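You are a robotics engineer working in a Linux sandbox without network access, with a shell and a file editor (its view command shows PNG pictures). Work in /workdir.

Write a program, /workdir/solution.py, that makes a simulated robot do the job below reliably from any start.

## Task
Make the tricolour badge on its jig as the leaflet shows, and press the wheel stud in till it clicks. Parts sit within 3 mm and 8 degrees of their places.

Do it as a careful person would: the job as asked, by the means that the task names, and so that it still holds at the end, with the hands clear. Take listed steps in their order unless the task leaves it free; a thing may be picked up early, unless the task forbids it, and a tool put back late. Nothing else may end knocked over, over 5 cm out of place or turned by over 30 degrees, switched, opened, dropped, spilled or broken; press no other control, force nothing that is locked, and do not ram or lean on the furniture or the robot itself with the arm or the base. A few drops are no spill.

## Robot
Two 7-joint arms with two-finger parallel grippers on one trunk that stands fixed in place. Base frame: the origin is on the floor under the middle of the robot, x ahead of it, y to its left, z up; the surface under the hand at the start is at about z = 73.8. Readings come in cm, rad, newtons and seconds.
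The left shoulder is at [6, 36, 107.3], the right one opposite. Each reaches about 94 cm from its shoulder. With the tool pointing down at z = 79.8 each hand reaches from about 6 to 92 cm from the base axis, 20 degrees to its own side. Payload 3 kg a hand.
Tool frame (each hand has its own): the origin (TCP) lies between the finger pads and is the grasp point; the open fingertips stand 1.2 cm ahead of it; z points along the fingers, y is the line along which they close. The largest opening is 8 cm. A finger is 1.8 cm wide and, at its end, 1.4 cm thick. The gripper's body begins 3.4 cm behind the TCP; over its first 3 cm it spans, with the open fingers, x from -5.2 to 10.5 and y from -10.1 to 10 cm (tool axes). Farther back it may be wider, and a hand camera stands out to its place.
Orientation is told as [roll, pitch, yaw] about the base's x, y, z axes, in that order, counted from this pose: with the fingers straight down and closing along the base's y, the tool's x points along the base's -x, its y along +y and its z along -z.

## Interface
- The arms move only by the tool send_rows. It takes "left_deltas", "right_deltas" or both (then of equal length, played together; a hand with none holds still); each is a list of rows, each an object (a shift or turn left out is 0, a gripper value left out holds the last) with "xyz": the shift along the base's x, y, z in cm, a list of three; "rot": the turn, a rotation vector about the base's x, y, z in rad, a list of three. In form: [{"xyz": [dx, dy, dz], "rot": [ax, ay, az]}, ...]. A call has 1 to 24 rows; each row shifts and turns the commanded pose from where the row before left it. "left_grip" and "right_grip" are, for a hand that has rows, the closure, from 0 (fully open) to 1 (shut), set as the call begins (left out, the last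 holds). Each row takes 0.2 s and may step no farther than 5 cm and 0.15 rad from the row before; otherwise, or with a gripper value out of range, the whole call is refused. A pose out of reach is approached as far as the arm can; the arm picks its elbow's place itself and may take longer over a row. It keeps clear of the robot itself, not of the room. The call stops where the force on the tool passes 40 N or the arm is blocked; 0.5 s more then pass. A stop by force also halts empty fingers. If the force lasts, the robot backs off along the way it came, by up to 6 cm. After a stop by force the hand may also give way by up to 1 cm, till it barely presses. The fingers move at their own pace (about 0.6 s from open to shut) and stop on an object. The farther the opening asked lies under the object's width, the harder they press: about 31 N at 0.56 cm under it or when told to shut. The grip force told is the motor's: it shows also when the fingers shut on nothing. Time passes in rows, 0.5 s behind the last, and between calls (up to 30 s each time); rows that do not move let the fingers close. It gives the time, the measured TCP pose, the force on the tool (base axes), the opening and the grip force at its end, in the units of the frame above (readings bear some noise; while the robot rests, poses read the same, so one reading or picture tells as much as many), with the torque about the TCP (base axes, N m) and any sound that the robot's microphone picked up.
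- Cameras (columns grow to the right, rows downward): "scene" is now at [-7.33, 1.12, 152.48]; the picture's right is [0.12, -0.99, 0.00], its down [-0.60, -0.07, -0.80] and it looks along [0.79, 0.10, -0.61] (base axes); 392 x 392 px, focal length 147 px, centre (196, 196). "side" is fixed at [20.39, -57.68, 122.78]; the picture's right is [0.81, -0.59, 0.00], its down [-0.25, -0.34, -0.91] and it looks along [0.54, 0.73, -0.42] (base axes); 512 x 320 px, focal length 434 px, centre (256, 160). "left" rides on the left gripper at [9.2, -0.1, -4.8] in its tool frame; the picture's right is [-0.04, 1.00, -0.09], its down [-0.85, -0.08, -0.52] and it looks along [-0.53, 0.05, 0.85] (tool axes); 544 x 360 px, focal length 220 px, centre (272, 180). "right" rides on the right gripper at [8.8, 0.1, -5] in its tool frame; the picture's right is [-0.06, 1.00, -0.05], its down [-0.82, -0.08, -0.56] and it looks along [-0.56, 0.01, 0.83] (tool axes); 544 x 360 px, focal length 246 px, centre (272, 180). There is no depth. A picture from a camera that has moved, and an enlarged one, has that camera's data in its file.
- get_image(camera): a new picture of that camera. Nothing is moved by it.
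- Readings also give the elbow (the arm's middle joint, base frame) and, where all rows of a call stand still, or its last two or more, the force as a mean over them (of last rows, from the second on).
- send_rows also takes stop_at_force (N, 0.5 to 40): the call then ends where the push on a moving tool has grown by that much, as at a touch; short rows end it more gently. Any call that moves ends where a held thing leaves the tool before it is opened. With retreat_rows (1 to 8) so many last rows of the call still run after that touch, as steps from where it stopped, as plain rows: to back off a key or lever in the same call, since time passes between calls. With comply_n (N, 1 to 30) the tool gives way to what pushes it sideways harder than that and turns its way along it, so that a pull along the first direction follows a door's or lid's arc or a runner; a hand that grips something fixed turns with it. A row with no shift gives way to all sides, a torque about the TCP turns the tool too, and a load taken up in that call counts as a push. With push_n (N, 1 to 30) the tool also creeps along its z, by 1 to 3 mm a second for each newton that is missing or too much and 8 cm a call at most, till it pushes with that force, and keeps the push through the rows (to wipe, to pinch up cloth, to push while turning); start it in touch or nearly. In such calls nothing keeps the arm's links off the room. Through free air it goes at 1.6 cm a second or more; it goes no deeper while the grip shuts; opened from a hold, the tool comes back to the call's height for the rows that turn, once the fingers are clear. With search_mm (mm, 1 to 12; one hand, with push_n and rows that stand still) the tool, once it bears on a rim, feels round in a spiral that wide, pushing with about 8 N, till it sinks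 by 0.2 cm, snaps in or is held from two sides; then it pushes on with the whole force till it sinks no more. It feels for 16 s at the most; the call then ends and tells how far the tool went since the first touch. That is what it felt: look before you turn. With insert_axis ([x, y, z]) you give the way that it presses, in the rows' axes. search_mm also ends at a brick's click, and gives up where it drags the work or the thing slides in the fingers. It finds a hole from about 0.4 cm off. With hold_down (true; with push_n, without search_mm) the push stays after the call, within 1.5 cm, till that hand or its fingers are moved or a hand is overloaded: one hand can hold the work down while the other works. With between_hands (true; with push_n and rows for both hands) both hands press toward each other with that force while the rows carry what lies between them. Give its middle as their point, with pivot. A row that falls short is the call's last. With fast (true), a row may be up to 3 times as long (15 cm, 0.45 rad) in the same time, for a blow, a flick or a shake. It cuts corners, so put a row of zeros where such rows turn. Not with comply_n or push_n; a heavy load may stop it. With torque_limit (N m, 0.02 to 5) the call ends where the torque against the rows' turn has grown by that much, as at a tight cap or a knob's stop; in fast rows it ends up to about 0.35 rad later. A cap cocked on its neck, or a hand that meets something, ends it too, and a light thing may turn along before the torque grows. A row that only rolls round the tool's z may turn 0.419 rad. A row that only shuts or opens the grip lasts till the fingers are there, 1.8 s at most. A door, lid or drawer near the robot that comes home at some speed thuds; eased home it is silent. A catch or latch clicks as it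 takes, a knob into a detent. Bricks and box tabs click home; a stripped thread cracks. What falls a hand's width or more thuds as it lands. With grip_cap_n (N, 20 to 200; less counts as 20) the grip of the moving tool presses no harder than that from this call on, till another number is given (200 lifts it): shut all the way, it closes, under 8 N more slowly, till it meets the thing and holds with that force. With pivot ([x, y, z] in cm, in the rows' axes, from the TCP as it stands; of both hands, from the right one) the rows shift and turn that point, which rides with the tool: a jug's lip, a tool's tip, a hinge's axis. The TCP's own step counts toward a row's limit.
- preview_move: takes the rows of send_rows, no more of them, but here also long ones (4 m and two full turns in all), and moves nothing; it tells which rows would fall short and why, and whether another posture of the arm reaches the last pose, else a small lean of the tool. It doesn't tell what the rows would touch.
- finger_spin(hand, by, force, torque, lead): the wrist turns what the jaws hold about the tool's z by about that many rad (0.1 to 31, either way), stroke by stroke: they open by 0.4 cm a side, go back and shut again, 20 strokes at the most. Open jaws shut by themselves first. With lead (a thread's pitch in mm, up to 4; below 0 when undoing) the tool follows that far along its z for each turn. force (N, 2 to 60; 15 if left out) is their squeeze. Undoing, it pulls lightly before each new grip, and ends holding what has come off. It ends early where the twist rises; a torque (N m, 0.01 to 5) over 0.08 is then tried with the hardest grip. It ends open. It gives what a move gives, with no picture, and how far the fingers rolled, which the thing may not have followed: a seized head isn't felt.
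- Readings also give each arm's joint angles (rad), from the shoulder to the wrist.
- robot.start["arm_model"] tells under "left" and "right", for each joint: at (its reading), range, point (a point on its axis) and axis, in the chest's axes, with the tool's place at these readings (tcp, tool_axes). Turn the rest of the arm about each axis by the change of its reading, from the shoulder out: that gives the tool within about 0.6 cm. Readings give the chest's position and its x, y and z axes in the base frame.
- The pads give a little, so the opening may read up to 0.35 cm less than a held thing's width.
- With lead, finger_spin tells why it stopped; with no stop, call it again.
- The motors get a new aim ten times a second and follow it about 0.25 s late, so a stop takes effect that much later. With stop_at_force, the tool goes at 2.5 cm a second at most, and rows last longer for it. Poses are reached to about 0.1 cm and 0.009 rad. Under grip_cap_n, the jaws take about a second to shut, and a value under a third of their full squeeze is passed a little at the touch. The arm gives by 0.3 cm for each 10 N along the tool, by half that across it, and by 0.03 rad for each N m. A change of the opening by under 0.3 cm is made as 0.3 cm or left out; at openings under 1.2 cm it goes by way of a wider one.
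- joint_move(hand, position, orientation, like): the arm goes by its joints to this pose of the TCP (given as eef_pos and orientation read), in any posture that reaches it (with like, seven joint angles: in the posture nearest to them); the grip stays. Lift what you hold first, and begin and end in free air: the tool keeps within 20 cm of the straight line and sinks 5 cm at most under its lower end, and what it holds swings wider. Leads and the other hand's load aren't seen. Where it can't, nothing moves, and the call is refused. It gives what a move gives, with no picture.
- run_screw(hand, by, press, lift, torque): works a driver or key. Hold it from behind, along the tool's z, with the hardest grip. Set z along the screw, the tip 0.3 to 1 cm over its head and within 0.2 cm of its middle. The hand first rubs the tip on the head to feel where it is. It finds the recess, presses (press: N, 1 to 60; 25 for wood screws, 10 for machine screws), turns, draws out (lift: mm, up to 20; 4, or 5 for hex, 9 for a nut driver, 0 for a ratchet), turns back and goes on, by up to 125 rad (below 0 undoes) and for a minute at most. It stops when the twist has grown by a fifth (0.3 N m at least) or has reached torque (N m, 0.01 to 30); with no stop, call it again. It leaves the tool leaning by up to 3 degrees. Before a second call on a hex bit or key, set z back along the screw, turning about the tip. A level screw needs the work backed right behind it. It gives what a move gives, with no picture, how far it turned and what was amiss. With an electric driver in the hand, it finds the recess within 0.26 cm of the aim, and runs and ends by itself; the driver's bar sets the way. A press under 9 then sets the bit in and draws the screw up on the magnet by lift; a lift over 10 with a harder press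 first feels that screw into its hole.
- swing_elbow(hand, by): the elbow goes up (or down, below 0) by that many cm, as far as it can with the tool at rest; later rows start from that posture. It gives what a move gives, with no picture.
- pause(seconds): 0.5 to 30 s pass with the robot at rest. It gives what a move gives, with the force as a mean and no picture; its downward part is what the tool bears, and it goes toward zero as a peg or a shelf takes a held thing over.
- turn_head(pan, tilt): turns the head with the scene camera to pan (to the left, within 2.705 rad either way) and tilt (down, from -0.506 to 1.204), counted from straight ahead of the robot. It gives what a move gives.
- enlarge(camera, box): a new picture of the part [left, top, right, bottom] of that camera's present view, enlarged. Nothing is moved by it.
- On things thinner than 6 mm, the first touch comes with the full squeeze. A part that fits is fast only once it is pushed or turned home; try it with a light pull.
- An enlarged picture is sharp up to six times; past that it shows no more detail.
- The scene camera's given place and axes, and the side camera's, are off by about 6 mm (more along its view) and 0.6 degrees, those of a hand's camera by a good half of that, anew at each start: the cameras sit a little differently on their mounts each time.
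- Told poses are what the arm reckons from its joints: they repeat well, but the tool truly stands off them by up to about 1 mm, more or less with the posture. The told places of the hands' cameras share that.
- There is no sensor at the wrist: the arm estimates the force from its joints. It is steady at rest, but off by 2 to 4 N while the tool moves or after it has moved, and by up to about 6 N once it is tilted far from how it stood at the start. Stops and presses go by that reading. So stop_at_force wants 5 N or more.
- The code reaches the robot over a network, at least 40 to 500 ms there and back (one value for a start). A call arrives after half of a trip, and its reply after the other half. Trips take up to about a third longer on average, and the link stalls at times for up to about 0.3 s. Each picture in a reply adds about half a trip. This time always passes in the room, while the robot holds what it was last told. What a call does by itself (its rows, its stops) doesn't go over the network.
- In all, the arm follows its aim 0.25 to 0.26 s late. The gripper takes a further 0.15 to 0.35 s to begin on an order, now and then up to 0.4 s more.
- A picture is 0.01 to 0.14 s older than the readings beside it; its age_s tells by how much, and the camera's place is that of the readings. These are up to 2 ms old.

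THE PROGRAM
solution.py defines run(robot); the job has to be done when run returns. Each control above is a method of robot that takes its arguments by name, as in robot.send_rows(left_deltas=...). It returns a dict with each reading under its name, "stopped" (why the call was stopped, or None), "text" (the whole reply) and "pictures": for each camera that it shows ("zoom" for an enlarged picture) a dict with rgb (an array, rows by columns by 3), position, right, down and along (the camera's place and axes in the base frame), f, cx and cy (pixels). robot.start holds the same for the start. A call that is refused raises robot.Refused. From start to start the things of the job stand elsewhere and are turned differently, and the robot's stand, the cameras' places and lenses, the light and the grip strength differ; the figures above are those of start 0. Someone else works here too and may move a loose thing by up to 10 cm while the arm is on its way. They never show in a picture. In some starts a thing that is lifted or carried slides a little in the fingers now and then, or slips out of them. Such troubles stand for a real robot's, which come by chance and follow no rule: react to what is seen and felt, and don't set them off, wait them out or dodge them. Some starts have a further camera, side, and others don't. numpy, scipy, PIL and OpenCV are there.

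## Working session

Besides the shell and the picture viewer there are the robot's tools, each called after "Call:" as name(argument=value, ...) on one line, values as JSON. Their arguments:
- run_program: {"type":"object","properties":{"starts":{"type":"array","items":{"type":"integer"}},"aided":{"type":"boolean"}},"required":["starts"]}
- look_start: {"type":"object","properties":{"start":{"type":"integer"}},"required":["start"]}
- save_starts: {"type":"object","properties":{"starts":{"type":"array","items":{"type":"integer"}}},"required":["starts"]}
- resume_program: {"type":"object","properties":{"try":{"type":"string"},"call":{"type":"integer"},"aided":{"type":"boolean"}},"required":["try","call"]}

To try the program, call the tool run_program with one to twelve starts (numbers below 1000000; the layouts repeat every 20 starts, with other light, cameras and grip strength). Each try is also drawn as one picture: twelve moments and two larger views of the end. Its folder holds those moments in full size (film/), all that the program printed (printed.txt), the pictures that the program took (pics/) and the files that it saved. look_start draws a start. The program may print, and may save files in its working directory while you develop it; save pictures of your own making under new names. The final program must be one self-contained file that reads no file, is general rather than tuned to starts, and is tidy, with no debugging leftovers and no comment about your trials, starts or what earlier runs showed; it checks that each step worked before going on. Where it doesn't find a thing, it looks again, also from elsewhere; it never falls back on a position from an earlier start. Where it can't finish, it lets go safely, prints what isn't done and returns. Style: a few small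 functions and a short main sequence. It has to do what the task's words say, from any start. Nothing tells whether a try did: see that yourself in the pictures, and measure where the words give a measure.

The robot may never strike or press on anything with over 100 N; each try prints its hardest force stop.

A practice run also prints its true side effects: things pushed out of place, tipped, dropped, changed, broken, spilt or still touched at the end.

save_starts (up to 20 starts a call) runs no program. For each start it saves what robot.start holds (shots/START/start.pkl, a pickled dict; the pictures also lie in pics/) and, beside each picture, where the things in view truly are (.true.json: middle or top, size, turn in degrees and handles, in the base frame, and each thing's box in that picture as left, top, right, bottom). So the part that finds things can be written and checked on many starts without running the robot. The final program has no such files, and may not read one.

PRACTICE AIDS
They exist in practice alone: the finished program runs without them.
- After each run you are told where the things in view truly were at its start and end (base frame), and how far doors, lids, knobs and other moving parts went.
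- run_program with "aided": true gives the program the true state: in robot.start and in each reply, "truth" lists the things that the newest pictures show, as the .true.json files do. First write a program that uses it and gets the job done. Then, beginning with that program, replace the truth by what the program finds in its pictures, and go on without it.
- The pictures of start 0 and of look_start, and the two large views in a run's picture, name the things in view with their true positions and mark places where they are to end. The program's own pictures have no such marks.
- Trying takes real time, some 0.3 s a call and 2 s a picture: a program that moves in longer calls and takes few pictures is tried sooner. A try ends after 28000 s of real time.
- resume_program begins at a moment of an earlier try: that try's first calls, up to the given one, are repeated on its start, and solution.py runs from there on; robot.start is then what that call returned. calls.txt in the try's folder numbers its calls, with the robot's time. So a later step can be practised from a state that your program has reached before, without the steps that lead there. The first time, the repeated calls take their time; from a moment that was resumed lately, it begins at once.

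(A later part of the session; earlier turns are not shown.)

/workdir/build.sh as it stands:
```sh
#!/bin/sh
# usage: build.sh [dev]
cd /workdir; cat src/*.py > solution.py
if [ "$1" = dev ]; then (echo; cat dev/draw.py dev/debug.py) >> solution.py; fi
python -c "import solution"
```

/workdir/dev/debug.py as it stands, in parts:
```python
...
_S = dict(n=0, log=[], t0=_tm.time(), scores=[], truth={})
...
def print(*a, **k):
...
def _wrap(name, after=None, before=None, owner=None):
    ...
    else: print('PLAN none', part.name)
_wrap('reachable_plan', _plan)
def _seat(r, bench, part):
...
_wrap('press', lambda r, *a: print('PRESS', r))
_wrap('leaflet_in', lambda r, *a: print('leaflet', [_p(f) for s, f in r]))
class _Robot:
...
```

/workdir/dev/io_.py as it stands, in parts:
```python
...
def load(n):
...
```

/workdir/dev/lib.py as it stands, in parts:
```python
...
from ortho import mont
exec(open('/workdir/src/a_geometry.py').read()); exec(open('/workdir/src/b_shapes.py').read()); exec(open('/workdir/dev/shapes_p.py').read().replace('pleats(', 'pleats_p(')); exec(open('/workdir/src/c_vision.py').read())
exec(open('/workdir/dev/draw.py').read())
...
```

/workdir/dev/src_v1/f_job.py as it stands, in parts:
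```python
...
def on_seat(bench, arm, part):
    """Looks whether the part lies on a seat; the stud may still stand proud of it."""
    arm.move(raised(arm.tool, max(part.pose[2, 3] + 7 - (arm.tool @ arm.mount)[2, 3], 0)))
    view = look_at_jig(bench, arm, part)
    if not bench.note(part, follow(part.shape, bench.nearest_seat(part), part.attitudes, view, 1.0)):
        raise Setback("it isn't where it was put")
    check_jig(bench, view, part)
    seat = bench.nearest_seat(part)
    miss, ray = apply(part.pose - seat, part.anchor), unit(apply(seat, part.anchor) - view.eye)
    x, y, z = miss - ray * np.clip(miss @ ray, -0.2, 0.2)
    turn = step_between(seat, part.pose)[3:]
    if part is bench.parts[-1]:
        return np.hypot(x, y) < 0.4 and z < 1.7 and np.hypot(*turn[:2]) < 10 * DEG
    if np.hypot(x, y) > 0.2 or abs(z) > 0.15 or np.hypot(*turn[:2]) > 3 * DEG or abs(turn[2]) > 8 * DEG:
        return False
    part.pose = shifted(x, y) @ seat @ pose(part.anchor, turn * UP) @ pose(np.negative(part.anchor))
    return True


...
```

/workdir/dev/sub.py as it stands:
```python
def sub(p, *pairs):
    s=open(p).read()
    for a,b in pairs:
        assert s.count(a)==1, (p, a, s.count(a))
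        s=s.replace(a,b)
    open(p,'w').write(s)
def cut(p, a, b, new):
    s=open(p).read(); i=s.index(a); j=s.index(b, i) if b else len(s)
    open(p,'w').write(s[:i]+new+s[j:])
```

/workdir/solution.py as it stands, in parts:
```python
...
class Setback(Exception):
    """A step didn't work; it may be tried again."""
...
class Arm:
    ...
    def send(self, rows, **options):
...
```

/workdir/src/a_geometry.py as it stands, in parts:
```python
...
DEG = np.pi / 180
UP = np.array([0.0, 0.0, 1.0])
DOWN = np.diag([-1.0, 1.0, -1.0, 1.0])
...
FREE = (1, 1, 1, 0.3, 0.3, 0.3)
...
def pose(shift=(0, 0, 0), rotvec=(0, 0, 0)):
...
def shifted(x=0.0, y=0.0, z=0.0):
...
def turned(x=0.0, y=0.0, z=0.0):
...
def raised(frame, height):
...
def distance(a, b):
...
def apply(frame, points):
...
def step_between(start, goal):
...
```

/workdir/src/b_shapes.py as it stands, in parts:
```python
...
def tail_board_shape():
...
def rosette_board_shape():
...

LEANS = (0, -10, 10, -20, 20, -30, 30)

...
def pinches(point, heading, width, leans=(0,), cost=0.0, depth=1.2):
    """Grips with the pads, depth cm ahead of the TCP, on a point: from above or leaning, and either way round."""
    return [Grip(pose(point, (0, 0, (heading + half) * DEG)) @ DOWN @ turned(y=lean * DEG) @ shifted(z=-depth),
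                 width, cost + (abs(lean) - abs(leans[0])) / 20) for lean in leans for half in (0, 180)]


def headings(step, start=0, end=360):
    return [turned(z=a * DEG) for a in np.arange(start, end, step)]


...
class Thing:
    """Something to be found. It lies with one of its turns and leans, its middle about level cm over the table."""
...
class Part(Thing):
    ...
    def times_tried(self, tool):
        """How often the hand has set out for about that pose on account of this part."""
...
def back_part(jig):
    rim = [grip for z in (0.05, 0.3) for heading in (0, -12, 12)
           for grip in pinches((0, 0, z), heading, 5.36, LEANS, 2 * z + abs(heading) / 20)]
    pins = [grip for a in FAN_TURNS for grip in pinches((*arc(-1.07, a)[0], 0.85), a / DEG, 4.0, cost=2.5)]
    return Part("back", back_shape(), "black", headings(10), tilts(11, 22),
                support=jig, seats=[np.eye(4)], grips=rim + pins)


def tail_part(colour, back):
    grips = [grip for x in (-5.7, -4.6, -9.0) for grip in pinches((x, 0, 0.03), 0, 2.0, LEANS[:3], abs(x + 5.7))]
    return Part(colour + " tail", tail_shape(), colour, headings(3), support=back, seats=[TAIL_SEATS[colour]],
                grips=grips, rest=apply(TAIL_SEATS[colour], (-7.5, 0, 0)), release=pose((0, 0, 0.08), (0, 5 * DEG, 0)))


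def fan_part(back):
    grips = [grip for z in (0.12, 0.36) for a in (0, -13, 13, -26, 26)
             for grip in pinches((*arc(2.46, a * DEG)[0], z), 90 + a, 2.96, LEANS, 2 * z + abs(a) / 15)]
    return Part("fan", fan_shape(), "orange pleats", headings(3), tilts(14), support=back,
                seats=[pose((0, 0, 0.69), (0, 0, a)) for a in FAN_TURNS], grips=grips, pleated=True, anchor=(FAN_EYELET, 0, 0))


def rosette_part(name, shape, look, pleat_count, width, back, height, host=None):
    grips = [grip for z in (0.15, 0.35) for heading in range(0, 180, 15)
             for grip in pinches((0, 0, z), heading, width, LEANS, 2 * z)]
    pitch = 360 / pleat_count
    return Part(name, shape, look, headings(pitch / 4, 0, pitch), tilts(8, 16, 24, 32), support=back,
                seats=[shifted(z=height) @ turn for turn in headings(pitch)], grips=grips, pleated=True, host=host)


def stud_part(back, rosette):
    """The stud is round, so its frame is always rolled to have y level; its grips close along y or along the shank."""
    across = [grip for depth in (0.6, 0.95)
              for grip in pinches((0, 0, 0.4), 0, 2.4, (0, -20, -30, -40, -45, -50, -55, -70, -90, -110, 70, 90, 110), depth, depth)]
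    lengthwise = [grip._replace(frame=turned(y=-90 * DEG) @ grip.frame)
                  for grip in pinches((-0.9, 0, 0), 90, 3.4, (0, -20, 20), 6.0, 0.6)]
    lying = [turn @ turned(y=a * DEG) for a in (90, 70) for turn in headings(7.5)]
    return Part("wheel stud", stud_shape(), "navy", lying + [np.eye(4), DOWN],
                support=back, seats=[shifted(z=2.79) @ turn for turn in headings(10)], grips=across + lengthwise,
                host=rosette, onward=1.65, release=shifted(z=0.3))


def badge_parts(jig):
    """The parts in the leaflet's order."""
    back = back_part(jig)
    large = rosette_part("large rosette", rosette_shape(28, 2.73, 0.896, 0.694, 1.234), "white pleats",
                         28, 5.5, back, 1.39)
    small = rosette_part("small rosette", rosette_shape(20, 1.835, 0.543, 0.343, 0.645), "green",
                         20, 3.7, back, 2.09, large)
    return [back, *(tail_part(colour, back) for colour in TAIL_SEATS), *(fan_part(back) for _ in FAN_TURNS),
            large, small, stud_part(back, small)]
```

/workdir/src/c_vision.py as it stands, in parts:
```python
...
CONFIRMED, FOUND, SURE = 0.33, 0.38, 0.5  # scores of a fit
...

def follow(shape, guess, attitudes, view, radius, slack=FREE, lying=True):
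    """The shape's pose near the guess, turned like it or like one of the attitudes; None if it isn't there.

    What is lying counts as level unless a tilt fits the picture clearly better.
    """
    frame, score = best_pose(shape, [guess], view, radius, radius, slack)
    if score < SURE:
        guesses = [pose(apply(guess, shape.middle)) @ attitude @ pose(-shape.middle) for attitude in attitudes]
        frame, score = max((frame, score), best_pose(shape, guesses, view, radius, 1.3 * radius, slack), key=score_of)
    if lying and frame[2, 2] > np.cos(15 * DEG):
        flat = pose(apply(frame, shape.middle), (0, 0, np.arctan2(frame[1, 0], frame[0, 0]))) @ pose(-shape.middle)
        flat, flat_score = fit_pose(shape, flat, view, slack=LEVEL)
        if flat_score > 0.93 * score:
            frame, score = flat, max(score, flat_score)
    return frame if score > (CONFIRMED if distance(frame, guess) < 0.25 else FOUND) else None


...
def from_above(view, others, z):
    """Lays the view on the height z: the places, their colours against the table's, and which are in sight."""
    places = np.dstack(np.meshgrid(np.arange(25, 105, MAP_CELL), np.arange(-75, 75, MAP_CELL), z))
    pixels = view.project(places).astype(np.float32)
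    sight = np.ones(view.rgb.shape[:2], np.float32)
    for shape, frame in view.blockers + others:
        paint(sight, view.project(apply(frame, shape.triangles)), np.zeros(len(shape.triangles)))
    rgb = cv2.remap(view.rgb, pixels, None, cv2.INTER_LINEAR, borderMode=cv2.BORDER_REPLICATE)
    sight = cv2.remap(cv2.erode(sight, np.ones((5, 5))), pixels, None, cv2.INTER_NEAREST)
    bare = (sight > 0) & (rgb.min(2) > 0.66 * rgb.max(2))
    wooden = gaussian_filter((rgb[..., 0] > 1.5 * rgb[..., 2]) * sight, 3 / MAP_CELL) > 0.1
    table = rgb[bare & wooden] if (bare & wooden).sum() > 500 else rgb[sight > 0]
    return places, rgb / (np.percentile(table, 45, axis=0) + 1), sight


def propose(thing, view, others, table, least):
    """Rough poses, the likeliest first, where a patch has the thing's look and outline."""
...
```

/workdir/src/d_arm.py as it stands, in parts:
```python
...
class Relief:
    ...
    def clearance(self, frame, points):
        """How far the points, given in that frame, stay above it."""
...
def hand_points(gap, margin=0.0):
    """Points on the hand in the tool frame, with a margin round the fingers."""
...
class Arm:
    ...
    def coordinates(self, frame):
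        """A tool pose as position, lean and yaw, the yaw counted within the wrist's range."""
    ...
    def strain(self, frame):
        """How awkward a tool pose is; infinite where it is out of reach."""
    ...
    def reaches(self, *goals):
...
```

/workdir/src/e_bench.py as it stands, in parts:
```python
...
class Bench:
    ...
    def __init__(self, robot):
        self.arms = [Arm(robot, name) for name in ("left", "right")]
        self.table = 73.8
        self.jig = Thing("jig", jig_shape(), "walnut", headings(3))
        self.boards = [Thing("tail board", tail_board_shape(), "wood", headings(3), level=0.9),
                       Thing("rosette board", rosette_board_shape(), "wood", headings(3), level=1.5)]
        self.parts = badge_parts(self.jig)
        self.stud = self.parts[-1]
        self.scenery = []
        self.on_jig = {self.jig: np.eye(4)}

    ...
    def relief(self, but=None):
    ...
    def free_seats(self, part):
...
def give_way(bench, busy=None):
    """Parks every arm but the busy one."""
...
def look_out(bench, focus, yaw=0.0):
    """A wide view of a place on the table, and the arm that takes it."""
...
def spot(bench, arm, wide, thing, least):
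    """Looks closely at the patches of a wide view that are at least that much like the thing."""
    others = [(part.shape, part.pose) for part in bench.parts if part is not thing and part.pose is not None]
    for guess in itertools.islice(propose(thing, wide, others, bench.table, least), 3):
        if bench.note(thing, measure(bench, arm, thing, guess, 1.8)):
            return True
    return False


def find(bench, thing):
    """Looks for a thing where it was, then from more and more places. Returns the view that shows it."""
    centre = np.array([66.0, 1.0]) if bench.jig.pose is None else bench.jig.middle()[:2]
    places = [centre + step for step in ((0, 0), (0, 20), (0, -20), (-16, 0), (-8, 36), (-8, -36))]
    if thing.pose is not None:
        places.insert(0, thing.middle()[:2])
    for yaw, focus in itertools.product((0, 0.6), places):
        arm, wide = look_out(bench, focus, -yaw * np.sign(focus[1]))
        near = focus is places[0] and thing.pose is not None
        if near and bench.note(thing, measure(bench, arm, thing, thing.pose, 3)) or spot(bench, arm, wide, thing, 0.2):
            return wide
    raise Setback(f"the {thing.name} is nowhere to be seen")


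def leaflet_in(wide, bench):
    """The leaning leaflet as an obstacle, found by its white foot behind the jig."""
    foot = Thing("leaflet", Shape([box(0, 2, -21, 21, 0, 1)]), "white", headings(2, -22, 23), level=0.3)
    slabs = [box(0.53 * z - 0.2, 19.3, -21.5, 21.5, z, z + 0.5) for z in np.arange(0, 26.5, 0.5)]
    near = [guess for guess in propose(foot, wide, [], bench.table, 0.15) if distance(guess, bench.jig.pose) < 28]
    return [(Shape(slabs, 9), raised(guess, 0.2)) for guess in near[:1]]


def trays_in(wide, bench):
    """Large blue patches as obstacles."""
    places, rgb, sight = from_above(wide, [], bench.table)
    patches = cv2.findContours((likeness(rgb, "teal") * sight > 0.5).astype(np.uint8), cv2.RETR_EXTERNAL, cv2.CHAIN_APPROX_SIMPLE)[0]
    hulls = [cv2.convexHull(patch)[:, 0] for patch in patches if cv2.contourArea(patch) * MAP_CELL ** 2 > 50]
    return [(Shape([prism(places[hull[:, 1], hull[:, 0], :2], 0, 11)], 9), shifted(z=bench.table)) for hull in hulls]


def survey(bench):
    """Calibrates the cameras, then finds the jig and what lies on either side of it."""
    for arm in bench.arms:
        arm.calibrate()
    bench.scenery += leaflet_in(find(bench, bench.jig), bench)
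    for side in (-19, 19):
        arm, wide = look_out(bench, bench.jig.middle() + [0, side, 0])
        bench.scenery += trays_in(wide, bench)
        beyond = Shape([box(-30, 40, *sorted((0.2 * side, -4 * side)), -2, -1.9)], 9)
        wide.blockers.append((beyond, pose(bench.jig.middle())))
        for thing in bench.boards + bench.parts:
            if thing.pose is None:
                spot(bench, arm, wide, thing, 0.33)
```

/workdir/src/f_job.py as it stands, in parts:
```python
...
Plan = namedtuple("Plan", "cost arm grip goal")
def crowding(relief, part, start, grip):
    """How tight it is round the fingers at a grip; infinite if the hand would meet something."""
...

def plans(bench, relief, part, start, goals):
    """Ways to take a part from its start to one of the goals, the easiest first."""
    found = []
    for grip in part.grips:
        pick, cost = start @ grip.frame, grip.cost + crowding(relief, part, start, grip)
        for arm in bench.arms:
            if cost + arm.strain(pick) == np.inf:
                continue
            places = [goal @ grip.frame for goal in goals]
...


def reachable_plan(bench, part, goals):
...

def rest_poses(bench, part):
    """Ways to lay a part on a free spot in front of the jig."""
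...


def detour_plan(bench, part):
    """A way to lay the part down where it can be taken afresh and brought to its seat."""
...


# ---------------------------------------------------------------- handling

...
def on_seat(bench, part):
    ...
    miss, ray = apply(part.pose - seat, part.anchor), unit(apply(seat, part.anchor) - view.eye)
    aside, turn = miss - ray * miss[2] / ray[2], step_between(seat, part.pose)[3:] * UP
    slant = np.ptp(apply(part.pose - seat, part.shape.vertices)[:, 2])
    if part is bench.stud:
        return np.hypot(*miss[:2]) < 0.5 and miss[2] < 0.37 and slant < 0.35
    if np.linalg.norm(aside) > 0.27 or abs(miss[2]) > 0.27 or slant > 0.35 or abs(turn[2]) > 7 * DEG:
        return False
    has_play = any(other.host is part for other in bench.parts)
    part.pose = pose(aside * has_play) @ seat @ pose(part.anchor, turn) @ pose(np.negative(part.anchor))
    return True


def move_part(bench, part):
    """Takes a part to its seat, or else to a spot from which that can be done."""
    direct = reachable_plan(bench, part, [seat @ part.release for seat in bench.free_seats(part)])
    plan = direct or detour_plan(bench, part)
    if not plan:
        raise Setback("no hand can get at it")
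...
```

```bash
cd /workdir && python - <<'EOF'
exec(open('dev/sub.py').read())
cut('src/b_shapes.py','LEANS = (','def headings','''LEANS = (0, -10, 10, -20, 20, -30, 30, -45, 45)

# A grip is the tool's pose in the part's frame, the width between the pads, how little it is liked,
# and whether it is fine enough to seat the part with; other grips only lay it down elsewhere.
Grip = namedtuple("Grip", "frame width cost fine")


def pinches(point, heading, width, cost=0.0, leans=LEANS, fine=(-10, 20), depth=1.2):
    """Grips with the pads, depth cm ahead of the TCP, on a point: upright, leaning or askew, and either way round."""
    return [Grip(pose(point, (0, 0, (heading + half) * DEG)) @ DOWN @ turned(x=skew * DEG) @ turned(y=lean * DEG) @ shifted(z=-depth),
                 width, cost + abs(lean) / 20 + abs(skew) / 4, not skew and fine[0] <= lean <= fine[1])
            for lean in leans for half in (0, 180) for skew in (0,)]


''')
sub('src/b_shapes.py',
('heading, 5.36, LEANS, 2 * z + abs(heading) / 20)','heading, 5.36, 2 * z + abs(heading) / 20)'),
('0, 2.0, LEANS[:3], abs(x + 5.7))','0, 2.0, abs(x + 5.7), fine=(-10, 10))'),
('2.96, LEANS, 2 * z','2.96, 2 * z'), ('width, LEANS, 2 * z)','width, 2 * z)'), ('20, 1.835,','20, 1.82,'))
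cut('src/b_shapes.py','    across = [grip for depth','    lying = [','''    leans = (0, -20, -30, -40, -45, -50, -55, -70, -90, -110, -125, -140, 50, 70, 90, 110, 125, 140)
    across = [grip for depth in (0.6, 0.95) for grip in pinches((0, 0, 0.4), 0, 2.4, depth, leans, (-55, 0), depth)]
    askew = [Grip(turned(z=a * DEG) @ grip.frame, 2.4, grip.cost + 2, False) for a in (-13, 13) for grip in across]
    lengthwise = [Grip(turned(y=-90 * DEG) @ grip.frame, 3.4, grip.cost + 7, False) for grip in pinches((-0.9, 0, 0), 90, 3.4, depth=0.6)]
''')
sub('src/b_shapes.py', ('grips=across + lengthwise','grips=across + askew + lengthwise'))
cut('src/f_job.py','def plans(','def rest_poses','''def plans(bench, relief, part, start, goals, grips, count):
    """The easiest ways, that many at most, to take a part from its start to one of the goals."""
    picks = [(grip.cost + arm.strain(start @ grip.frame) + 0.6 * part.times_tried(start @ grip.frame), arm, grip)
             for grip in grips for arm in bench.arms]
    found = []
    for cost, arm, grip in sorted(picks, key=cost_of):
        if cost >= (found[-1].cost if len(found) == count else np.inf):
            break
        cost += crowding(relief, part, start, grip)
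        yaw, places = arm.coordinates(start @ grip.frame)[5], [goal @ grip.frame for goal in goals if cost < np.inf]
        costs = [cost + arm.strain(place) + 0.2 * abs(arm.coordinates(place)[5] - yaw) + 0.6 * part.times_tried(place) for place in places]
        for k in np.argsort(costs):
            if costs[k] < np.inf and relief.clearance(places[k], hand_points(grip.width + 0.3)) > -0.03:
                found = sorted(found + [Plan(costs[k], arm, grip, goals[k])], key=cost_of)[:count]
                break
    return found


def cost_of(option):
    return option[0]


def seating_plans(bench, relief, part, start, count):
    goals = [seat @ part.release for seat in bench.free_seats(part)]
    return plans(bench, relief, part, start, goals, [grip for grip in part.grips if grip.fine], count)


def detour_plans(bench, relief, part):
    """Ways to lay the part down where it can be taken afresh and brought to its seat."""
    onward = [(plan.cost, rest) for rest in rest_poses(bench, part) for plan in seating_plans(bench, relief, part, rest, 1)]
    rests = [rest for _, rest in sorted(onward, key=cost_of)]
    for goals in (rests[:4], rests[4:]):
        yield from plans(bench, relief, part, part.pose, goals, part.grips, 10)


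def first_reachable(bench, part, options):
    for plan in options:
        give_way(bench, plan.arm)
        pick, place = part.pose @ plan.grip.frame, plan.goal @ plan.grip.frame
        if plan.arm.reaches(raised(pick, 7), pick, raised(place, 5), place):
            part.tried += [pick, place]
            return plan
    return None


''')
cut('src/f_job.py','def detour_plan(bench, part):','# ---------------------------------------------------------------- handling','')
sub('src/f_job.py',
('''    direct = reachable_plan(bench, part, [seat @ part.release for seat in bench.free_seats(part)])
    plan = direct or detour_plan(bench, part)
''','''    relief = bench.relief(part)
    direct = first_reachable(bench, part, seating_plans(bench, relief, part, part.pose, 10))
    plan = direct or first_reachable(bench, part, detour_plans(bench, relief, part))
'''),
('''    aside, turn = miss - ray * miss[2] / ray[2], step_between(seat, part.pose)[3:] * UP
    slant = np.ptp(apply(part.pose - seat, part.shape.vertices)[:, 2])
    if part is bench.stud:
        return np.hypot(*miss[:2]) < 0.5 and miss[2] < 0.37 and slant < 0.35
    if np.linalg.norm(aside) > 0.27 or abs(miss[2]) > 0.27 or slant > 0.35 or abs(turn[2]) > 7 * DEG:
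''','''    aside, turn = miss - ray * miss[2] / ray[2], step_between(seat, part.pose)[3:]
    swing = np.linalg.norm(apply(part.pose - seat, part.shape.middle) - miss)
    if part is bench.stud:
        return np.hypot(*miss[:2]) < 0.5 and miss[2] < 0.37 and max(abs(turn)) < 8 * DEG
    if max(np.linalg.norm(aside), abs(miss[2]), swing) > 0.27 or max(abs(turn)) > 7 * DEG:
'''), ('pose(part.anchor, turn)','pose(part.anchor, turn * UP)'))
sub('src/c_vision.py',
('def follow(shape, guess, attitudes, view, radius, slack=FREE, lying=True):','def follow(shape, guess, attitudes, view, radius, slack=FREE, lying=True):'),
('CONFIRMED if distance(frame, guess) < 0.25 else FOUND','CONFIRMED if radius <= 1 and distance(frame, guess) < 0.3 else FOUND'),
('else rgb[sight > 0]','else view.rgb.reshape(-1, 3)'))
sub('src/e_bench.py',
('''        self.boards = [Thing("tail board", tail_board_shape(), "wood", headings(3), level=0.9),
                       Thing("rosette board", rosette_board_shape(), "wood", headings(3), level=1.5)]''',
'''        self.boards = [Thing("rosette board", rosette_board_shape(), "wood", headings(3), level=1.5),
                       Thing("tail board", tail_board_shape(), "wood", headings(3), level=0.9)]'''),
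('''    others = [(part.shape, part.pose) for part in bench.parts if part is not thing and part.pose is not None]
''','''    rivals = bench.parts + bench.boards if thing in bench.boards else bench.parts
    others = [(other.shape, other.pose) for other in rivals if other is not thing and other.pose is not None]
'''),
('''def leaflet_in(wide, bench):
''','''def leaflet_behind_jig(bench):
'''),
('''    near = [guess for guess in propose(foot, wide, [], bench.table, 0.15) if distance(guess, bench.jig.pose) < 28]
''','''    _, wide = look_out(bench, bench.jig.pose[:2, 3] + [3, 0])
    near = [guess for guess in propose(foot, wide, [], bench.table, 0.2) if 5 < (guess - bench.jig.pose)[0, 3] < 26]
'''),
('''    bench.scenery += leaflet_in(find(bench, bench.jig), bench)
''','''    find(bench, bench.jig)
    bench.scenery += leaflet_behind_jig(bench)
'''),
(''' Returns the view that shows it."""''','"""'), ('            return wide\n','            return\n'), (':2], 0, 11)]',':2], 0, 7.5)]'))
sub('dev/debug.py', ("_wrap('leaflet_in'","_wrap('leaflet_behind_jig'"), ("_wrap('reachable_plan'", "_wrap('first_reachable'"))
EOF
grep -n "leaflet" shots/8/pics/*scene.true.json | head -2; python - <<'EOF'
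import json,glob
for s in range(20):
    T = {t['name']: t for f in glob.glob(f'/workdir/shots/{s}/pics/*.true.json') for d in [json.load(open(f))] for t in (d if isinstance(d, list) else d['things'])}
    l=T.get('badge leaflet'); print(s, T['badge jig']['centre'], l and (l['centre'], l['yaw'], l['size']), T.get('laundry tray',{}).get('size') if s==0 else '', T.get('white t-shirt',{}).get('size') if s==0 else '')
EOF
```

```text
0 [71.7, 9.8, 76.0] None [22.0, 28.0, 5.5] None
1 [64.0, 3.0, 75.9] None  
2 [70.7, -0.5, 76.0] ([96.0, -6.3, 87.2], -90.0, [42.0, 19.3, 26.5])  
3 [66.0, -6.6, 75.7] ([92.2, 2.3, 86.8], -96.0, [42.0, 19.3, 26.5])  
4 [67.3, 8.7, 75.2] None  
5 [62.2, 2.9, 76.1] ([89.4, 5.4, 87.2], -89.0, [42.0, 19.3, 26.5])  
6 [69.0, -4.1, 75.8] None  
7 [63.1, -0.2, 75.7] None  
8 [73.4, 10.1, 76.4] None  
9 [69.8, -1.8, 76.5] None  
10 [68.1, 8.7, 75.9] ([91.3, -2.4, 87.0], -88.0, [42.0, 19.3, 26.5])  
11 [68.4, 5.7, 76.8] None  
12 [62.9, 4.2, 76.4] None  
13 [70.1, 8.5, 76.8] None  
14 [66.9, -1.0, 75.2] ([92.1, -5.4, 86.3], -88.0, [42.0, 19.3, 26.5])  
15 [72.1, 3.7, 76.6] None  
16 [62.7, 1.5, 76.3] ([85.8, 7.6, 87.4], -91.0, [42.0, 19.3, 26.5])  
17 [67.7, -3.4, 76.2] None  
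18 [59.5, 0.8, 76.1] ([85.3, -6.1, 87.2], -85.0, [42.0, 19.3, 26.5])  
19 [70.5, -7.8, 76.6] None  
```

```bash
cd /workdir && python - <<'EOF'
exec(open('dev/sub.py').read())
cut('src/b_shapes.py','    """Grips with the pads','def headings','''    """Grips with the pads, depth cm ahead of the TCP, on a point: from above or leaning, and either way round."""
    return [Grip(pose(point, (0, 0, (heading + half) * DEG)) @ DOWN @ turned(y=lean * DEG) @ shifted(z=-depth),
                 width, cost + abs(lean) / 20, fine[0] <= lean <= fine[1]) for lean in leans for half in (0, 180)]


''')
open('dev/drop.py','w').write('''

# ---- recovery drill: the hand lets each part fall once on its way
_travel = travel; _dropped = set()
def travel(bench, arm, goal):
    part = arm.load
    rng = _S.setdefault('rng', np.random.default_rng(int(bench.table * 1e6) % 99991))
    if not part or part in _dropped: return _travel(bench, arm, goal)
    _dropped.add(part); move = arm.move
    def partial(*goals, shift):
        rows = arm.rows(goals, shift, 0.14)[:24]; k = rng.integers(1, max(len(rows) - 1, 2))
        arm.send(rows[:k]); arm.send(rows[k:k + 2], **{arm.name + '_grip': float(np.clip(1 - (arm.gap + 1) / 8, 0, 1))})
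    arm.move = partial
    try: _travel(bench, arm, goal)
    finally: del arm.move
    raise Setback('DRILL')
''')
open('build.sh','w').write('''#!/bin/sh
# usage: build.sh [dev [drop]]
cd /workdir; cat src/*.py > solution.py
if [ "$1" = dev ]; then (echo; cat dev/draw.py dev/debug.py) >> solution.py; fi
if [ "$2" = drop ]; then cat dev/drop.py >> solution.py; fi
python -c "import solution"
''')
EOF
./build.sh dev; grep -h -B1 "left the tool;" runs/01[0-3]*/printed.txt | grep "t=" | sed 's/  */ /g' | cut -c1-150
```

```text
 [191] t=255.7 left 1 rows {'grip_cap_n': 20, 'left_grip': 1.0} -> [ 58.82 -20.21 76.73] F [-0.1, 2.0, 0.5] gap 5.26 
 [193] t=260.8 left 17 rows {} -> [69.45 3. 83.67] F [0.1, -0.1, -0.2] gap 2.15 STOP stopped in row 15 (left hand): the held thing left the tool; the 
 [37] t=49.0 left 1 rows {'grip_cap_n': 20, 'left_grip': 1.0} -> [79.81 11.05 76.61] F [-1.0, 1.1, 6.7] gap 5.28 
 [39] t=53.0 left 19 rows {} -> [66.33 6.4 80.87] F [-0.2, -0.1, -0.2] gap 3.74 STOP stopped in row 9 (left hand): the held thing left the tool; the c
 [57] t=87.3 left 1 rows {'grip_cap_n': 20, 'left_grip': 1.0} -> [70.05 7.86 76.96] F [1.1, 0.1, 0.3] gap 5.19 
 [59] t=93.3 left 22 rows {} -> [73.49 -0.04 81.16] F [-0.9, -1.3, 0.7] gap 2.12 STOP stopped in row 18 (left hand): the held thing left the tool; the
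 [256] t=369.6 right 1 rows {'grip_cap_n': 20, 'right_grip': 1.0} -> [ 76.48 -22.09 76.72] F [1.2, 0.5, -0.2] gap 2.27 
 [258] t=372.7 right 24 rows {} -> [ 76.33 -20.99 85.77] F [1.2, 0.3, -0.2] gap 1.08 STOP stopped in row 6 (right hand): the held thing left the tool;
```

Call:
run_program(starts=[26,28,29,30,31,32])

```text
start 26: the program ran to its end; ended at 1923 s after 998 calls; force stops 0; side effects: none; picture: runs/014_start26/film.png
truly, at the start (base frame, cm): badge back middle [74.8, 22.0, 76.5], turned 77.0 degrees; badge tail middle [63.6, 16.1, 76.5], turned -78.0 degrees; badge tail middle [65.1, 11.6, 76.5], turned 85.0 degrees; badge tail middle [62.3, 21.3, 76.5], turned 105.0 degrees; pleated fan middle [64.1, -17.5, 76.7], turned -102.0 degrees; pleated fan middle [70.7, -18.9, 76.7], turned -137.0 degrees; pleated fan middle [77.4, -20.2, 76.7], turned -102.0 degrees; large rosette middle [76.7, -34.0, 76.0], turned -167.0 degrees; small rosette middle [65.7, -26.0, 76.2], turned 165.0 degrees; wheel stud middle [82.2, -20.2, 75.7], turned 37.0 degrees; rosette board middle [69.9, -23.6, 76.4], turned -102.0 degrees; tail board middle [67.9, 17.0, 75.4], turned -78.0 degrees; badge jig middle [69.0, -4.1, 76.7], turned -107.0 degrees; flag middle [74.5, 50.4, 76.4], its own corners [[72.2, 42.7, 75.0], [68.5, 52.1, 74.6], [68.5, 58.6, 74.6], [84.3, 47.8, 74.7]], 36% lying open; white t-shirt middle [79.3, -58.7, 78.4], its own corners (two of the hem, then the upper outer ends) [[78.8, -52.5, 75.1], [79.7, -58.8, 75.1], [70.2, -63.3, 75.0], [86.7, -53.3, 75.0]], the middle of its top edge [79.6, -67.8, 75.3], 19% lying open; laundry tray middle [78.7, -58.7, 77.3], turned -86.0 degrees
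truly, at the end (base frame, cm): badge back middle [73.3, -5.5, 78.3], turned -106.0 degrees; badge tail middle [67.6, -0.6, 78.4], turned -121.0 degrees; badge tail middle [66.2, -3.3, 78.4], turned -108.0 degrees; badge tail middle [65.8, -6.4, 78.4], turned -93.0 degrees; pleated fan middle [72.1, -7.3, 79.1], turned 134.0 degrees; pleated fan middle [73.3, -3.4, 79.1], turned 13.0 degrees; pleated fan middle [76.3, -6.3, 79.1], turned -107.0 degrees; large rosette middle [74.0, -5.7, 79.5], turned -170.0 degrees; small rosette middle [75.4, -7.3, 80.7], turned -97.0 degrees; wheel stud middle [82.2, -20.2, 75.7], turned 95.0 degrees; rosette board middle [69.9, -23.6, 76.4], turned -102.0 degrees; flag middle [74.5, 50.4, 76.4], its own corners [[72.2, 42.7, 75.0], [68.5, 52.1, 74.6], [68.5, 58.6, 74.6], [84.3, 47.8, 74.7]], 36% lying open
Not done: the small rosette isn't in its place.

start 28: the program ran to its end; ended at 794 s after 386 calls; force stops 0; side effects: none; picture: runs/014_start28/film.png
truly, at the start (base frame, cm): badge back middle [83.3, 22.0, 75.7], turned 93.0 degrees; badge tail middle [63.9, 27.1, 76.9], turned -102.0 degrees; badge tail middle [65.8, 36.2, 76.9], turned -106.0 degrees; badge tail middle [65.2, 31.3, 76.9], turned -98.0 degrees; pleated fan middle [65.6, -5.4, 77.1], turned -105.0 degrees; pleated fan middle [72.1, -7.1, 77.1], turned -105.0 degrees; pleated fan middle [78.7, -8.9, 77.1], turned -105.0 degrees; large rosette middle [61.0, -12.4, 76.6], turned -110.0 degrees; small rosette middle [72.1, -19.1, 76.6], turned -37.0 degrees; wheel stud middle [86.5, -6.6, 75.8], turned -110.0 degrees; rosette board middle [71.1, -11.8, 76.8], turned -105.0 degrees; tail board middle [69.0, 30.3, 75.9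], turned -104.0 degrees; badge jig middle [73.4, 10.1, 77.1], turned -105.0 degrees; white t-shirt middle [77.7, -45.4, 78.8], its own corners (two of the hem, then the upper outer ends) [[77.4, -39.2, 75.5], [78.1, -45.5, 75.5], [68.4, -49.7, 75.5], [85.2, -40.2, 75.5]], the middle of its top edge [77.7, -54.5, 75.7], 19% lying open; laundry tray middle [77.1, -45.3, 77.7], turned -88.0 degrees
truly, at the end (base frame, cm): badge back middle [77.8, 9.0, 78.8], turned -107.0 degrees; badge tail middle [72.0, 13.7, 78.9], turned -118.0 degrees; badge tail middle [70.6, 10.9, 78.9], turned -104.0 degrees; badge tail middle [70.3, 7.8, 78.9], turned -90.0 degrees; pleated fan middle [80.7, 8.1, 79.5], turned -105.0 degrees; pleated fan middle [77.9, 11.1, 79.5], turned 10.0 degrees; pleated fan middle [76.6, 7.1, 79.5], turned 136.0 degrees; large rosette middle [78.2, 8.8, 79.9], turned -109.0 degrees; small rosette middle [78.2, 8.9, 80.6], turned -1.0 degrees; wheel stud middle [86.5, -6.6, 75.8], turned -110.0 degrees; tail board middle [69.0, 30.3, 75.9], turned -104.0 degrees; white t-shirt middle [77.7, -45.4, 78.8], its own corners (two of the hem, then the upper outer ends) [[77.4, -39.2, 75.5], [78.1, -45.5, 75.5], [68.4, -49.7, 75.5], [85.2, -40.2, 75.5]], the middle of its top edge [77.7, -54.5, 75.7], 19% lying open
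Not done: the wheel stud isn't in its place.

start 29: the program ran to its end; ended at 632 s after 368 calls; force stops 0; side effects: none; picture: runs/014_start29/film.png
truly, at the start (base frame, cm): badge back middle [80.3, 10.7, 75.3], turned 58.0 degrees; badge tail middle [69.9, 17.7, 75.6], turned -95.0 degrees; badge tail middle [69.8, 22.6, 75.6], turned 102.0 degrees; badge tail middle [69.0, 13.2, 75.6], turned 71.0 degrees; pleated fan middle [62.2, -15.1, 75.8], turned -102.0 degrees; pleated fan middle [68.9, -16.4, 75.8], turned -66.0 degrees; pleated fan middle [75.5, -17.9, 75.8], turned -102.0 degrees; large rosette middle [58.7, -30.2, 74.4], turned -122.0 degrees; small rosette middle [68.4, -26.2, 75.6], turned -102.0 degrees; wheel stud middle [75.1, -25.1, 75.7], turned -166.0 degrees; badge jig middle [69.8, -1.8, 75.8], turned -96.0 degrees; tail board middle [74.2, 17.3, 74.5], turned -95.0 degrees; rosette board middle [68.0, -21.2, 75.5], turned -102.0 degrees
truly, at the end (base frame, cm): badge back middle [74.3, -2.3, 77.5], turned -96.0 degrees; badge tail middle [67.8, 1.4, 77.5], turned -110.0 degrees; badge tail middle [66.9, -1.5, 77.5], turned -96.0 degrees; badge tail middle [67.2, -4.6, 77.5], turned -82.0 degrees; pleated fan middle [77.3, -2.5, 78.2], turned -97.0 degrees; pleated fan middle [74.0, -0.1, 78.2], turned 26.0 degrees; pleated fan middle [73.5, -4.3, 78.2], turned 143.0 degrees; large rosette middle [75.0, -2.3, 78.6], turned -123.0 degrees; small rosette middle [74.9, -2.3, 79.3], turned -78.0 degrees; wheel stud middle [74.9, -2.3, 79.1], turned -121.0 degrees; white t-shirt middle [69.3, -58.1, 77.5], its own corners (two of the hem, then the upper outer ends) [[69.9, -52.0, 74.2], [69.7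, -58.3, 74.2], [59.6, -61.1, 74.2], [77.5, -54.1, 74.2]], the middle of its top edge [68.1, -67.1, 74.4], 19% lying open; laundry tray middle [68.7, -58.0, 76.4], turned -96.0 degrees; rosette board middle [68.0, -21.2, 75.5], turned -102.0 degrees
The badge is made and its stud has clicked in.

start 30: the program ran to its end; ended at 447 s after 284 calls; force stops 0; side effects: none; picture: runs/014_start30/film.png
truly, at the start (base frame, cm): badge back middle [79.0, 28.3, 75.4], turned -103.0 degrees; badge tail middle [62.9, 20.6, 76.0], turned -82.0 degrees; badge tail middle [62.4, 29.6, 75.7], turned -65.0 degrees; badge tail middle [62.6, 25.6, 76.0], turned 110.0 degrees; pleated fan middle [61.8, -6.6, 76.1], turned -94.0 degrees; pleated fan middle [68.6, -7.0, 76.1], turned -94.0 degrees; pleated fan middle [75.3, -7.2, 76.1], turned -47.0 degrees; large rosette middle [58.2, -18.8, 75.5], turned 17.0 degrees; small rosette middle [66.9, -14.4, 75.5], turned 177.0 degrees; wheel stud middle [78.1, -20.7, 76.1], turned 32.0 degrees; tail board middle [67.0, 25.7, 74.9], turned -85.0 degrees; rosette board middle [68.4, -11.8, 75.8], turned -94.0 degrees; badge jig middle [68.1, 8.7, 76.1], turned -88.0 degrees
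truly, at the end (base frame, cm): badge back middle [72.7, 8.8, 77.8], turned -87.0 degrees; badge tail middle [65.6, 11.6, 77.9], turned -102.0 degrees; badge tail middle [65.2, 8.5, 77.9], turned -88.0 degrees; badge tail middle [65.9, 5.5, 77.9], turned -74.0 degrees; pleated fan middle [72.3, 6.7, 78.5], turned 155.0 degrees; pleated fan middle [75.8, 9.0, 78.5], turned -87.0 degrees; pleated fan middle [72.0, 10.9, 78.5], turned 31.0 degrees; large rosette middle [73.3, 8.8, 79.0], turned 16.0 degrees; small rosette middle [73.3, 8.9, 79.7], turned -176.0 degrees; wheel stud middle [73.3, 8.9, 79.4], turned -88.0 degrees; tail board middle [67.0, 25.7, 74.9], turned -85.0 degrees; white t-shirt middle [75.4, -47.2, 77.9], its own corners (two of the hem, then the upper outer ends) [[75.1, -41.0, 74.5], [75.8, -47.3, 74.5], [66.1, -51.4, 74.5], [83.0, -42.0, 74.5]], the middle of its top edge [75.4, -56.2, 74.7], 19% lying open
The badge is made and its stud has clicked in.

start 31: the program ran to its end; ended at 220 s after 188 calls; force stops 0; side effects: none; picture: runs/014_start31/film.png
truly, at the start (base frame, cm): badge back middle [82.8, 26.5, 75.3], turned 174.0 degrees; badge tail middle [65.6, 19.8, 76.1], turned 84.0 degrees; badge tail middle [65.3, 24.6, 76.1], turned -92.0 degrees; badge tail middle [65.2, 29.6, 76.1], turned -107.0 degrees; pleated fan middle [62.4, -8.3, 76.3], turned -69.0 degrees; pleated fan middle [69.2, -8.1, 76.3], turned -63.0 degrees; pleated fan middle [76.0, -8.0, 76.3], turned -89.0 degrees; large rosette middle [57.4, -23.5, 74.9], turned 167.0 degrees; small rosette middle [73.5, -18.7, 75.7], turned -45.0 degrees; wheel stud middle [79.3, -15.2, 76.2], turned -14.0 degrees; rosette board middle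 [69.4, -12.9, 76.0], turned -89.0 degrees; tail board middle [70.0, 24.7, 75.0], turned -88.0 degrees; badge jig middle [68.4, 5.7, 76.3], turned -94.0 degrees; white t-shirt middle [69.8, -50.6, 78.0], its own corners (two of the hem, then the upper outer ends) [[70.2, -44.4, 74.6], [70.2, -50.8, 74.6], [60.1, -53.9, 74.6], [77.9, -46.3, 74.6]], the middle of its top edge [68.8, -59.6, 74.8], 19% lying open; laundry tray middle [69.2, -50.5, 76.9], turned -94.0 degrees
truly, at the end (base frame, cm): badge back middle [73.0, 5.4, 77.9], turned -94.0 degrees; badge tail middle [65.6, 19.8, 76.1], turned 84.0 degrees; badge tail middle [65.3, 14.6, 74.3], turned -93.0 degrees; badge tail middle [66.0, 2.8, 78.0], turned -79.0 degrees; pleated fan middle [62.4, -8.3, 76.3], turned -69.0 degrees; pleated fan middle [69.2, -8.1, 76.3], turned -63.0 degrees; pleated fan middle [76.0, -8.0, 76.3], turned -89.0 degrees; large rosette middle [57.4, -23.5, 74.9], turned 167.0 degrees; small rosette middle [73.5, -18.7, 75.7], turned -45.0 degrees; wheel stud middle [79.3, -15.2, 76.2], turned -14.0 degrees; white t-shirt middle [69.8, -50.6, 78.0], its own corners (two of the hem, then the upper outer ends) [[70.2, -44.4, 74.6], [70.2, -50.8, 74.6], [60.1, -53.9, 74.6], [77.9, -46.3, 74.6]], the middle of its top edge [68.8, -59.6, 74.8], 19% lying open; laundry tray middle [69.2, -50.5, 76.9], turned -94.0 degrees; tail board middle [70.0, 24.7, 75.0], turned -88.0 degrees
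Not done: the white tail isn't in its place.

start 32: the program ran to its end; ended at 463 s after 278 calls; force stops 0; side effects: none; picture: runs/014_start32/film.png
truly, at the start (base frame, cm): badge back middle [73.0, 26.9, 74.8], turned 84.0 degrees; badge tail middle [58.4, 21.1, 75.4], turned 93.0 degrees; badge tail middle [58.5, 16.0, 75.1], turned 63.0 degrees; badge tail middle [58.4, 26.1, 75.4], turned -88.0 degrees; pleated fan middle [55.5, -11.7, 75.6], turned -91.0 degrees; pleated fan middle [62.3, -11.8, 75.6], turned -91.0 degrees; pleated fan middle [69.1, -12.0, 75.6], turned -91.0 degrees; large rosette middle [56.1, -21.3, 75.4], turned 143.0 degrees; small rosette middle [62.2, -24.8, 75.0], turned 109.0 degrees; wheel stud middle [62.8, -18.4, 75.5], turned -164.0 degrees; tail board middle [62.9, 21.4, 74.3], turned -88.0 degrees; badge jig middle [62.9, 4.2, 75.6], turned -95.0 degrees; rosette board middle [62.4, -16.6, 75.3], turned -91.0 degrees; badge leaflet middle [88.8, -3.9, 86.7], turned -86.0 degrees; white t-shirt middle [63.4, -52.1, 77.3], its own corners (two of the hem, then the upper outer ends) [[63.9, -45.9, 74.0], [63.8, -52.3, 74.0], [53.7, -55.3, 74.0], [71.6, -47.9, 74.0]], the middle of its top edge [62.4, -61.1, 74.2], 19% lying open; flag middle [75.3, 56.5, 75.3], its own corners [[71.9, 49.2, 73.9], [69.6, 59.0, 73.5], [70.6, 65.5, 73.5], [84.6, 52.4, 73.6]], 36% lying open
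truly, at the end (base frame, cm): badge back middle [67.4, 3.8, 77.3], turned -95.0 degrees; badge tail middle [60.8, 7.4, 77.3], turned -108.0 degrees; badge tail middle [59.9, 4.4, 77.3], turned -94.0 degrees; badge tail middle [60.3, 1.4, 77.3], turned -80.0 degrees; pleated fan middle [67.0, 6.0, 78.0], turned 27.0 degrees; pleated fan middle [70.4, 3.6, 78.0], turned -95.0 degrees; pleated fan middle [66.7, 1.9, 78.0], turned 146.0 degrees; large rosette middle [68.0, 3.9, 78.4], turned 137.0 degrees; small rosette middle [68.0, 3.8, 79.1], turned 121.0 degrees; wheel stud middle [68.0, 3.8, 78.9], turned -119.0 degrees; white t-shirt middle [63.4, -52.1, 77.3], its own corners (two of the hem, then the upper outer ends) [[63.9, -45.9, 74.0], [63.8, -52.3, 74.0], [53.7, -55.3, 74.0], [71.6, -47.9, 74.0]], the middle of its top edge [62.4, -61.1, 74.2], 19% lying open; laundry tray middle [62.8, -52.0, 76.2], turned -95.0 degrees; tail board middle [62.9, 21.4, 74.3], turned -88.0 degrees; rosette board middle [62.4, -16.6, 75.3], turned -91.0 degrees
The badge is made and its stud has clicked in.
```

```bash
cd /workdir && python dev/brief.py 014 -; grep leaflet runs/014*/log.txt
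```

```text
== 014_start26
[101] white tail right c1.50 #36:0.81 i(.06,.00,.11|6,0|j.43) S(-.15,.04,.38|2,0|j.4) NOTSEATED
[252] small rosette right c0.33 #99:0.69 i(-.09,-.01,.19|0,-0|j.45h.56) #109NONE(small rosette 0.31) !! it isn't where it was put #110:0.58 #111NONE(small rosette 0.33) #112NONE(small rosette 0.17) jm #113NONE(small rosette 0.11) #114NONE(small rosette 0.22) #115NONE(small rosette 0.12) #116NONE(small rosette 0.07) #117NONE(smal
real 1722 cpu 320
== 014_start28
[44] back left c0.79 #17NONE(back 0.11) !! it isn't where it was #18:0.7 #19:0.45 pv
[231] small rosette right c2.70 #92:0.64 i(-.00,-.00,.40|1,-0|j.56h.54) i(-.12,-.05,.20|0,0|j.6h.54) S(-.38,-.04,.14|1,-3|j.38h.63) OK
PLAN none wheel stud !! no hand can get at it #114:0.44 #115:0.63
PLAN none wheel stud !! no hand can get at it
real 910 cpu 168
repeats [15]
== 014_start29
[98] white tail left c0.22 #34:0.67 [103]stop [106]the held thing left the tool; the commanded pose i !! the held thing left the tool; the commanded pose i jm #35:0.56 #36:0.73
[150] orange tail left c0.06 #48:0.71 [158]the held thing left the tool; the commanded pose i !! the held thing left the tool; the commanded pose i #49:0.62 #50:0.45
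PLAN none orange tail !! no hand can get at it #51:0.62 #52:0.6
real 781 cpu 79
repeats [2]
== 014_start30
real 621 cpu 75
== 014_start31
[86] white tail left c0.01 #34:0.75 [94]the held thing left the tool; the commanded pose i !! the held thing left the tool; the commanded pose i #35:0.54 #36:0.66
PLAN none white tail !! no hand can get at it #37:0.55 #38:0.68
PLAN none white tail !! no hand can get at it
real 240 cpu 25
repeats [14]
== 014_start32
[170] fan left c0.77 #71:0.64 i(.03,-.05,.06|1,-0|j.39) S(-.01,-.03,.03|0,-0|j.42) OK
real 656 cpu 88
runs/014_start26/log.txt:leaflet ['[89.5  -5.28 74.59] tilt 0.0 yaw 2.0']
runs/014_start28/log.txt:leaflet ['[89.5  14.78 74.9 ] tilt 0.0 yaw -2.0']
runs/014_start29/log.txt:leaflet ['[87.76  2.35 73.37] tilt 0.0 yaw -6.0']
runs/014_start30/log.txt:leaflet ['[ 94.5  -12.22  74.02] tilt 0.0 yaw -2.0']
runs/014_start31/log.txt:leaflet ['[87.76 12.14 74.21] tilt 0.0 yaw -8.0']
runs/014_start32/log.txt:leaflet ['[92.51  1.4  73.4 ] tilt 0.0 yaw 6.0']
```

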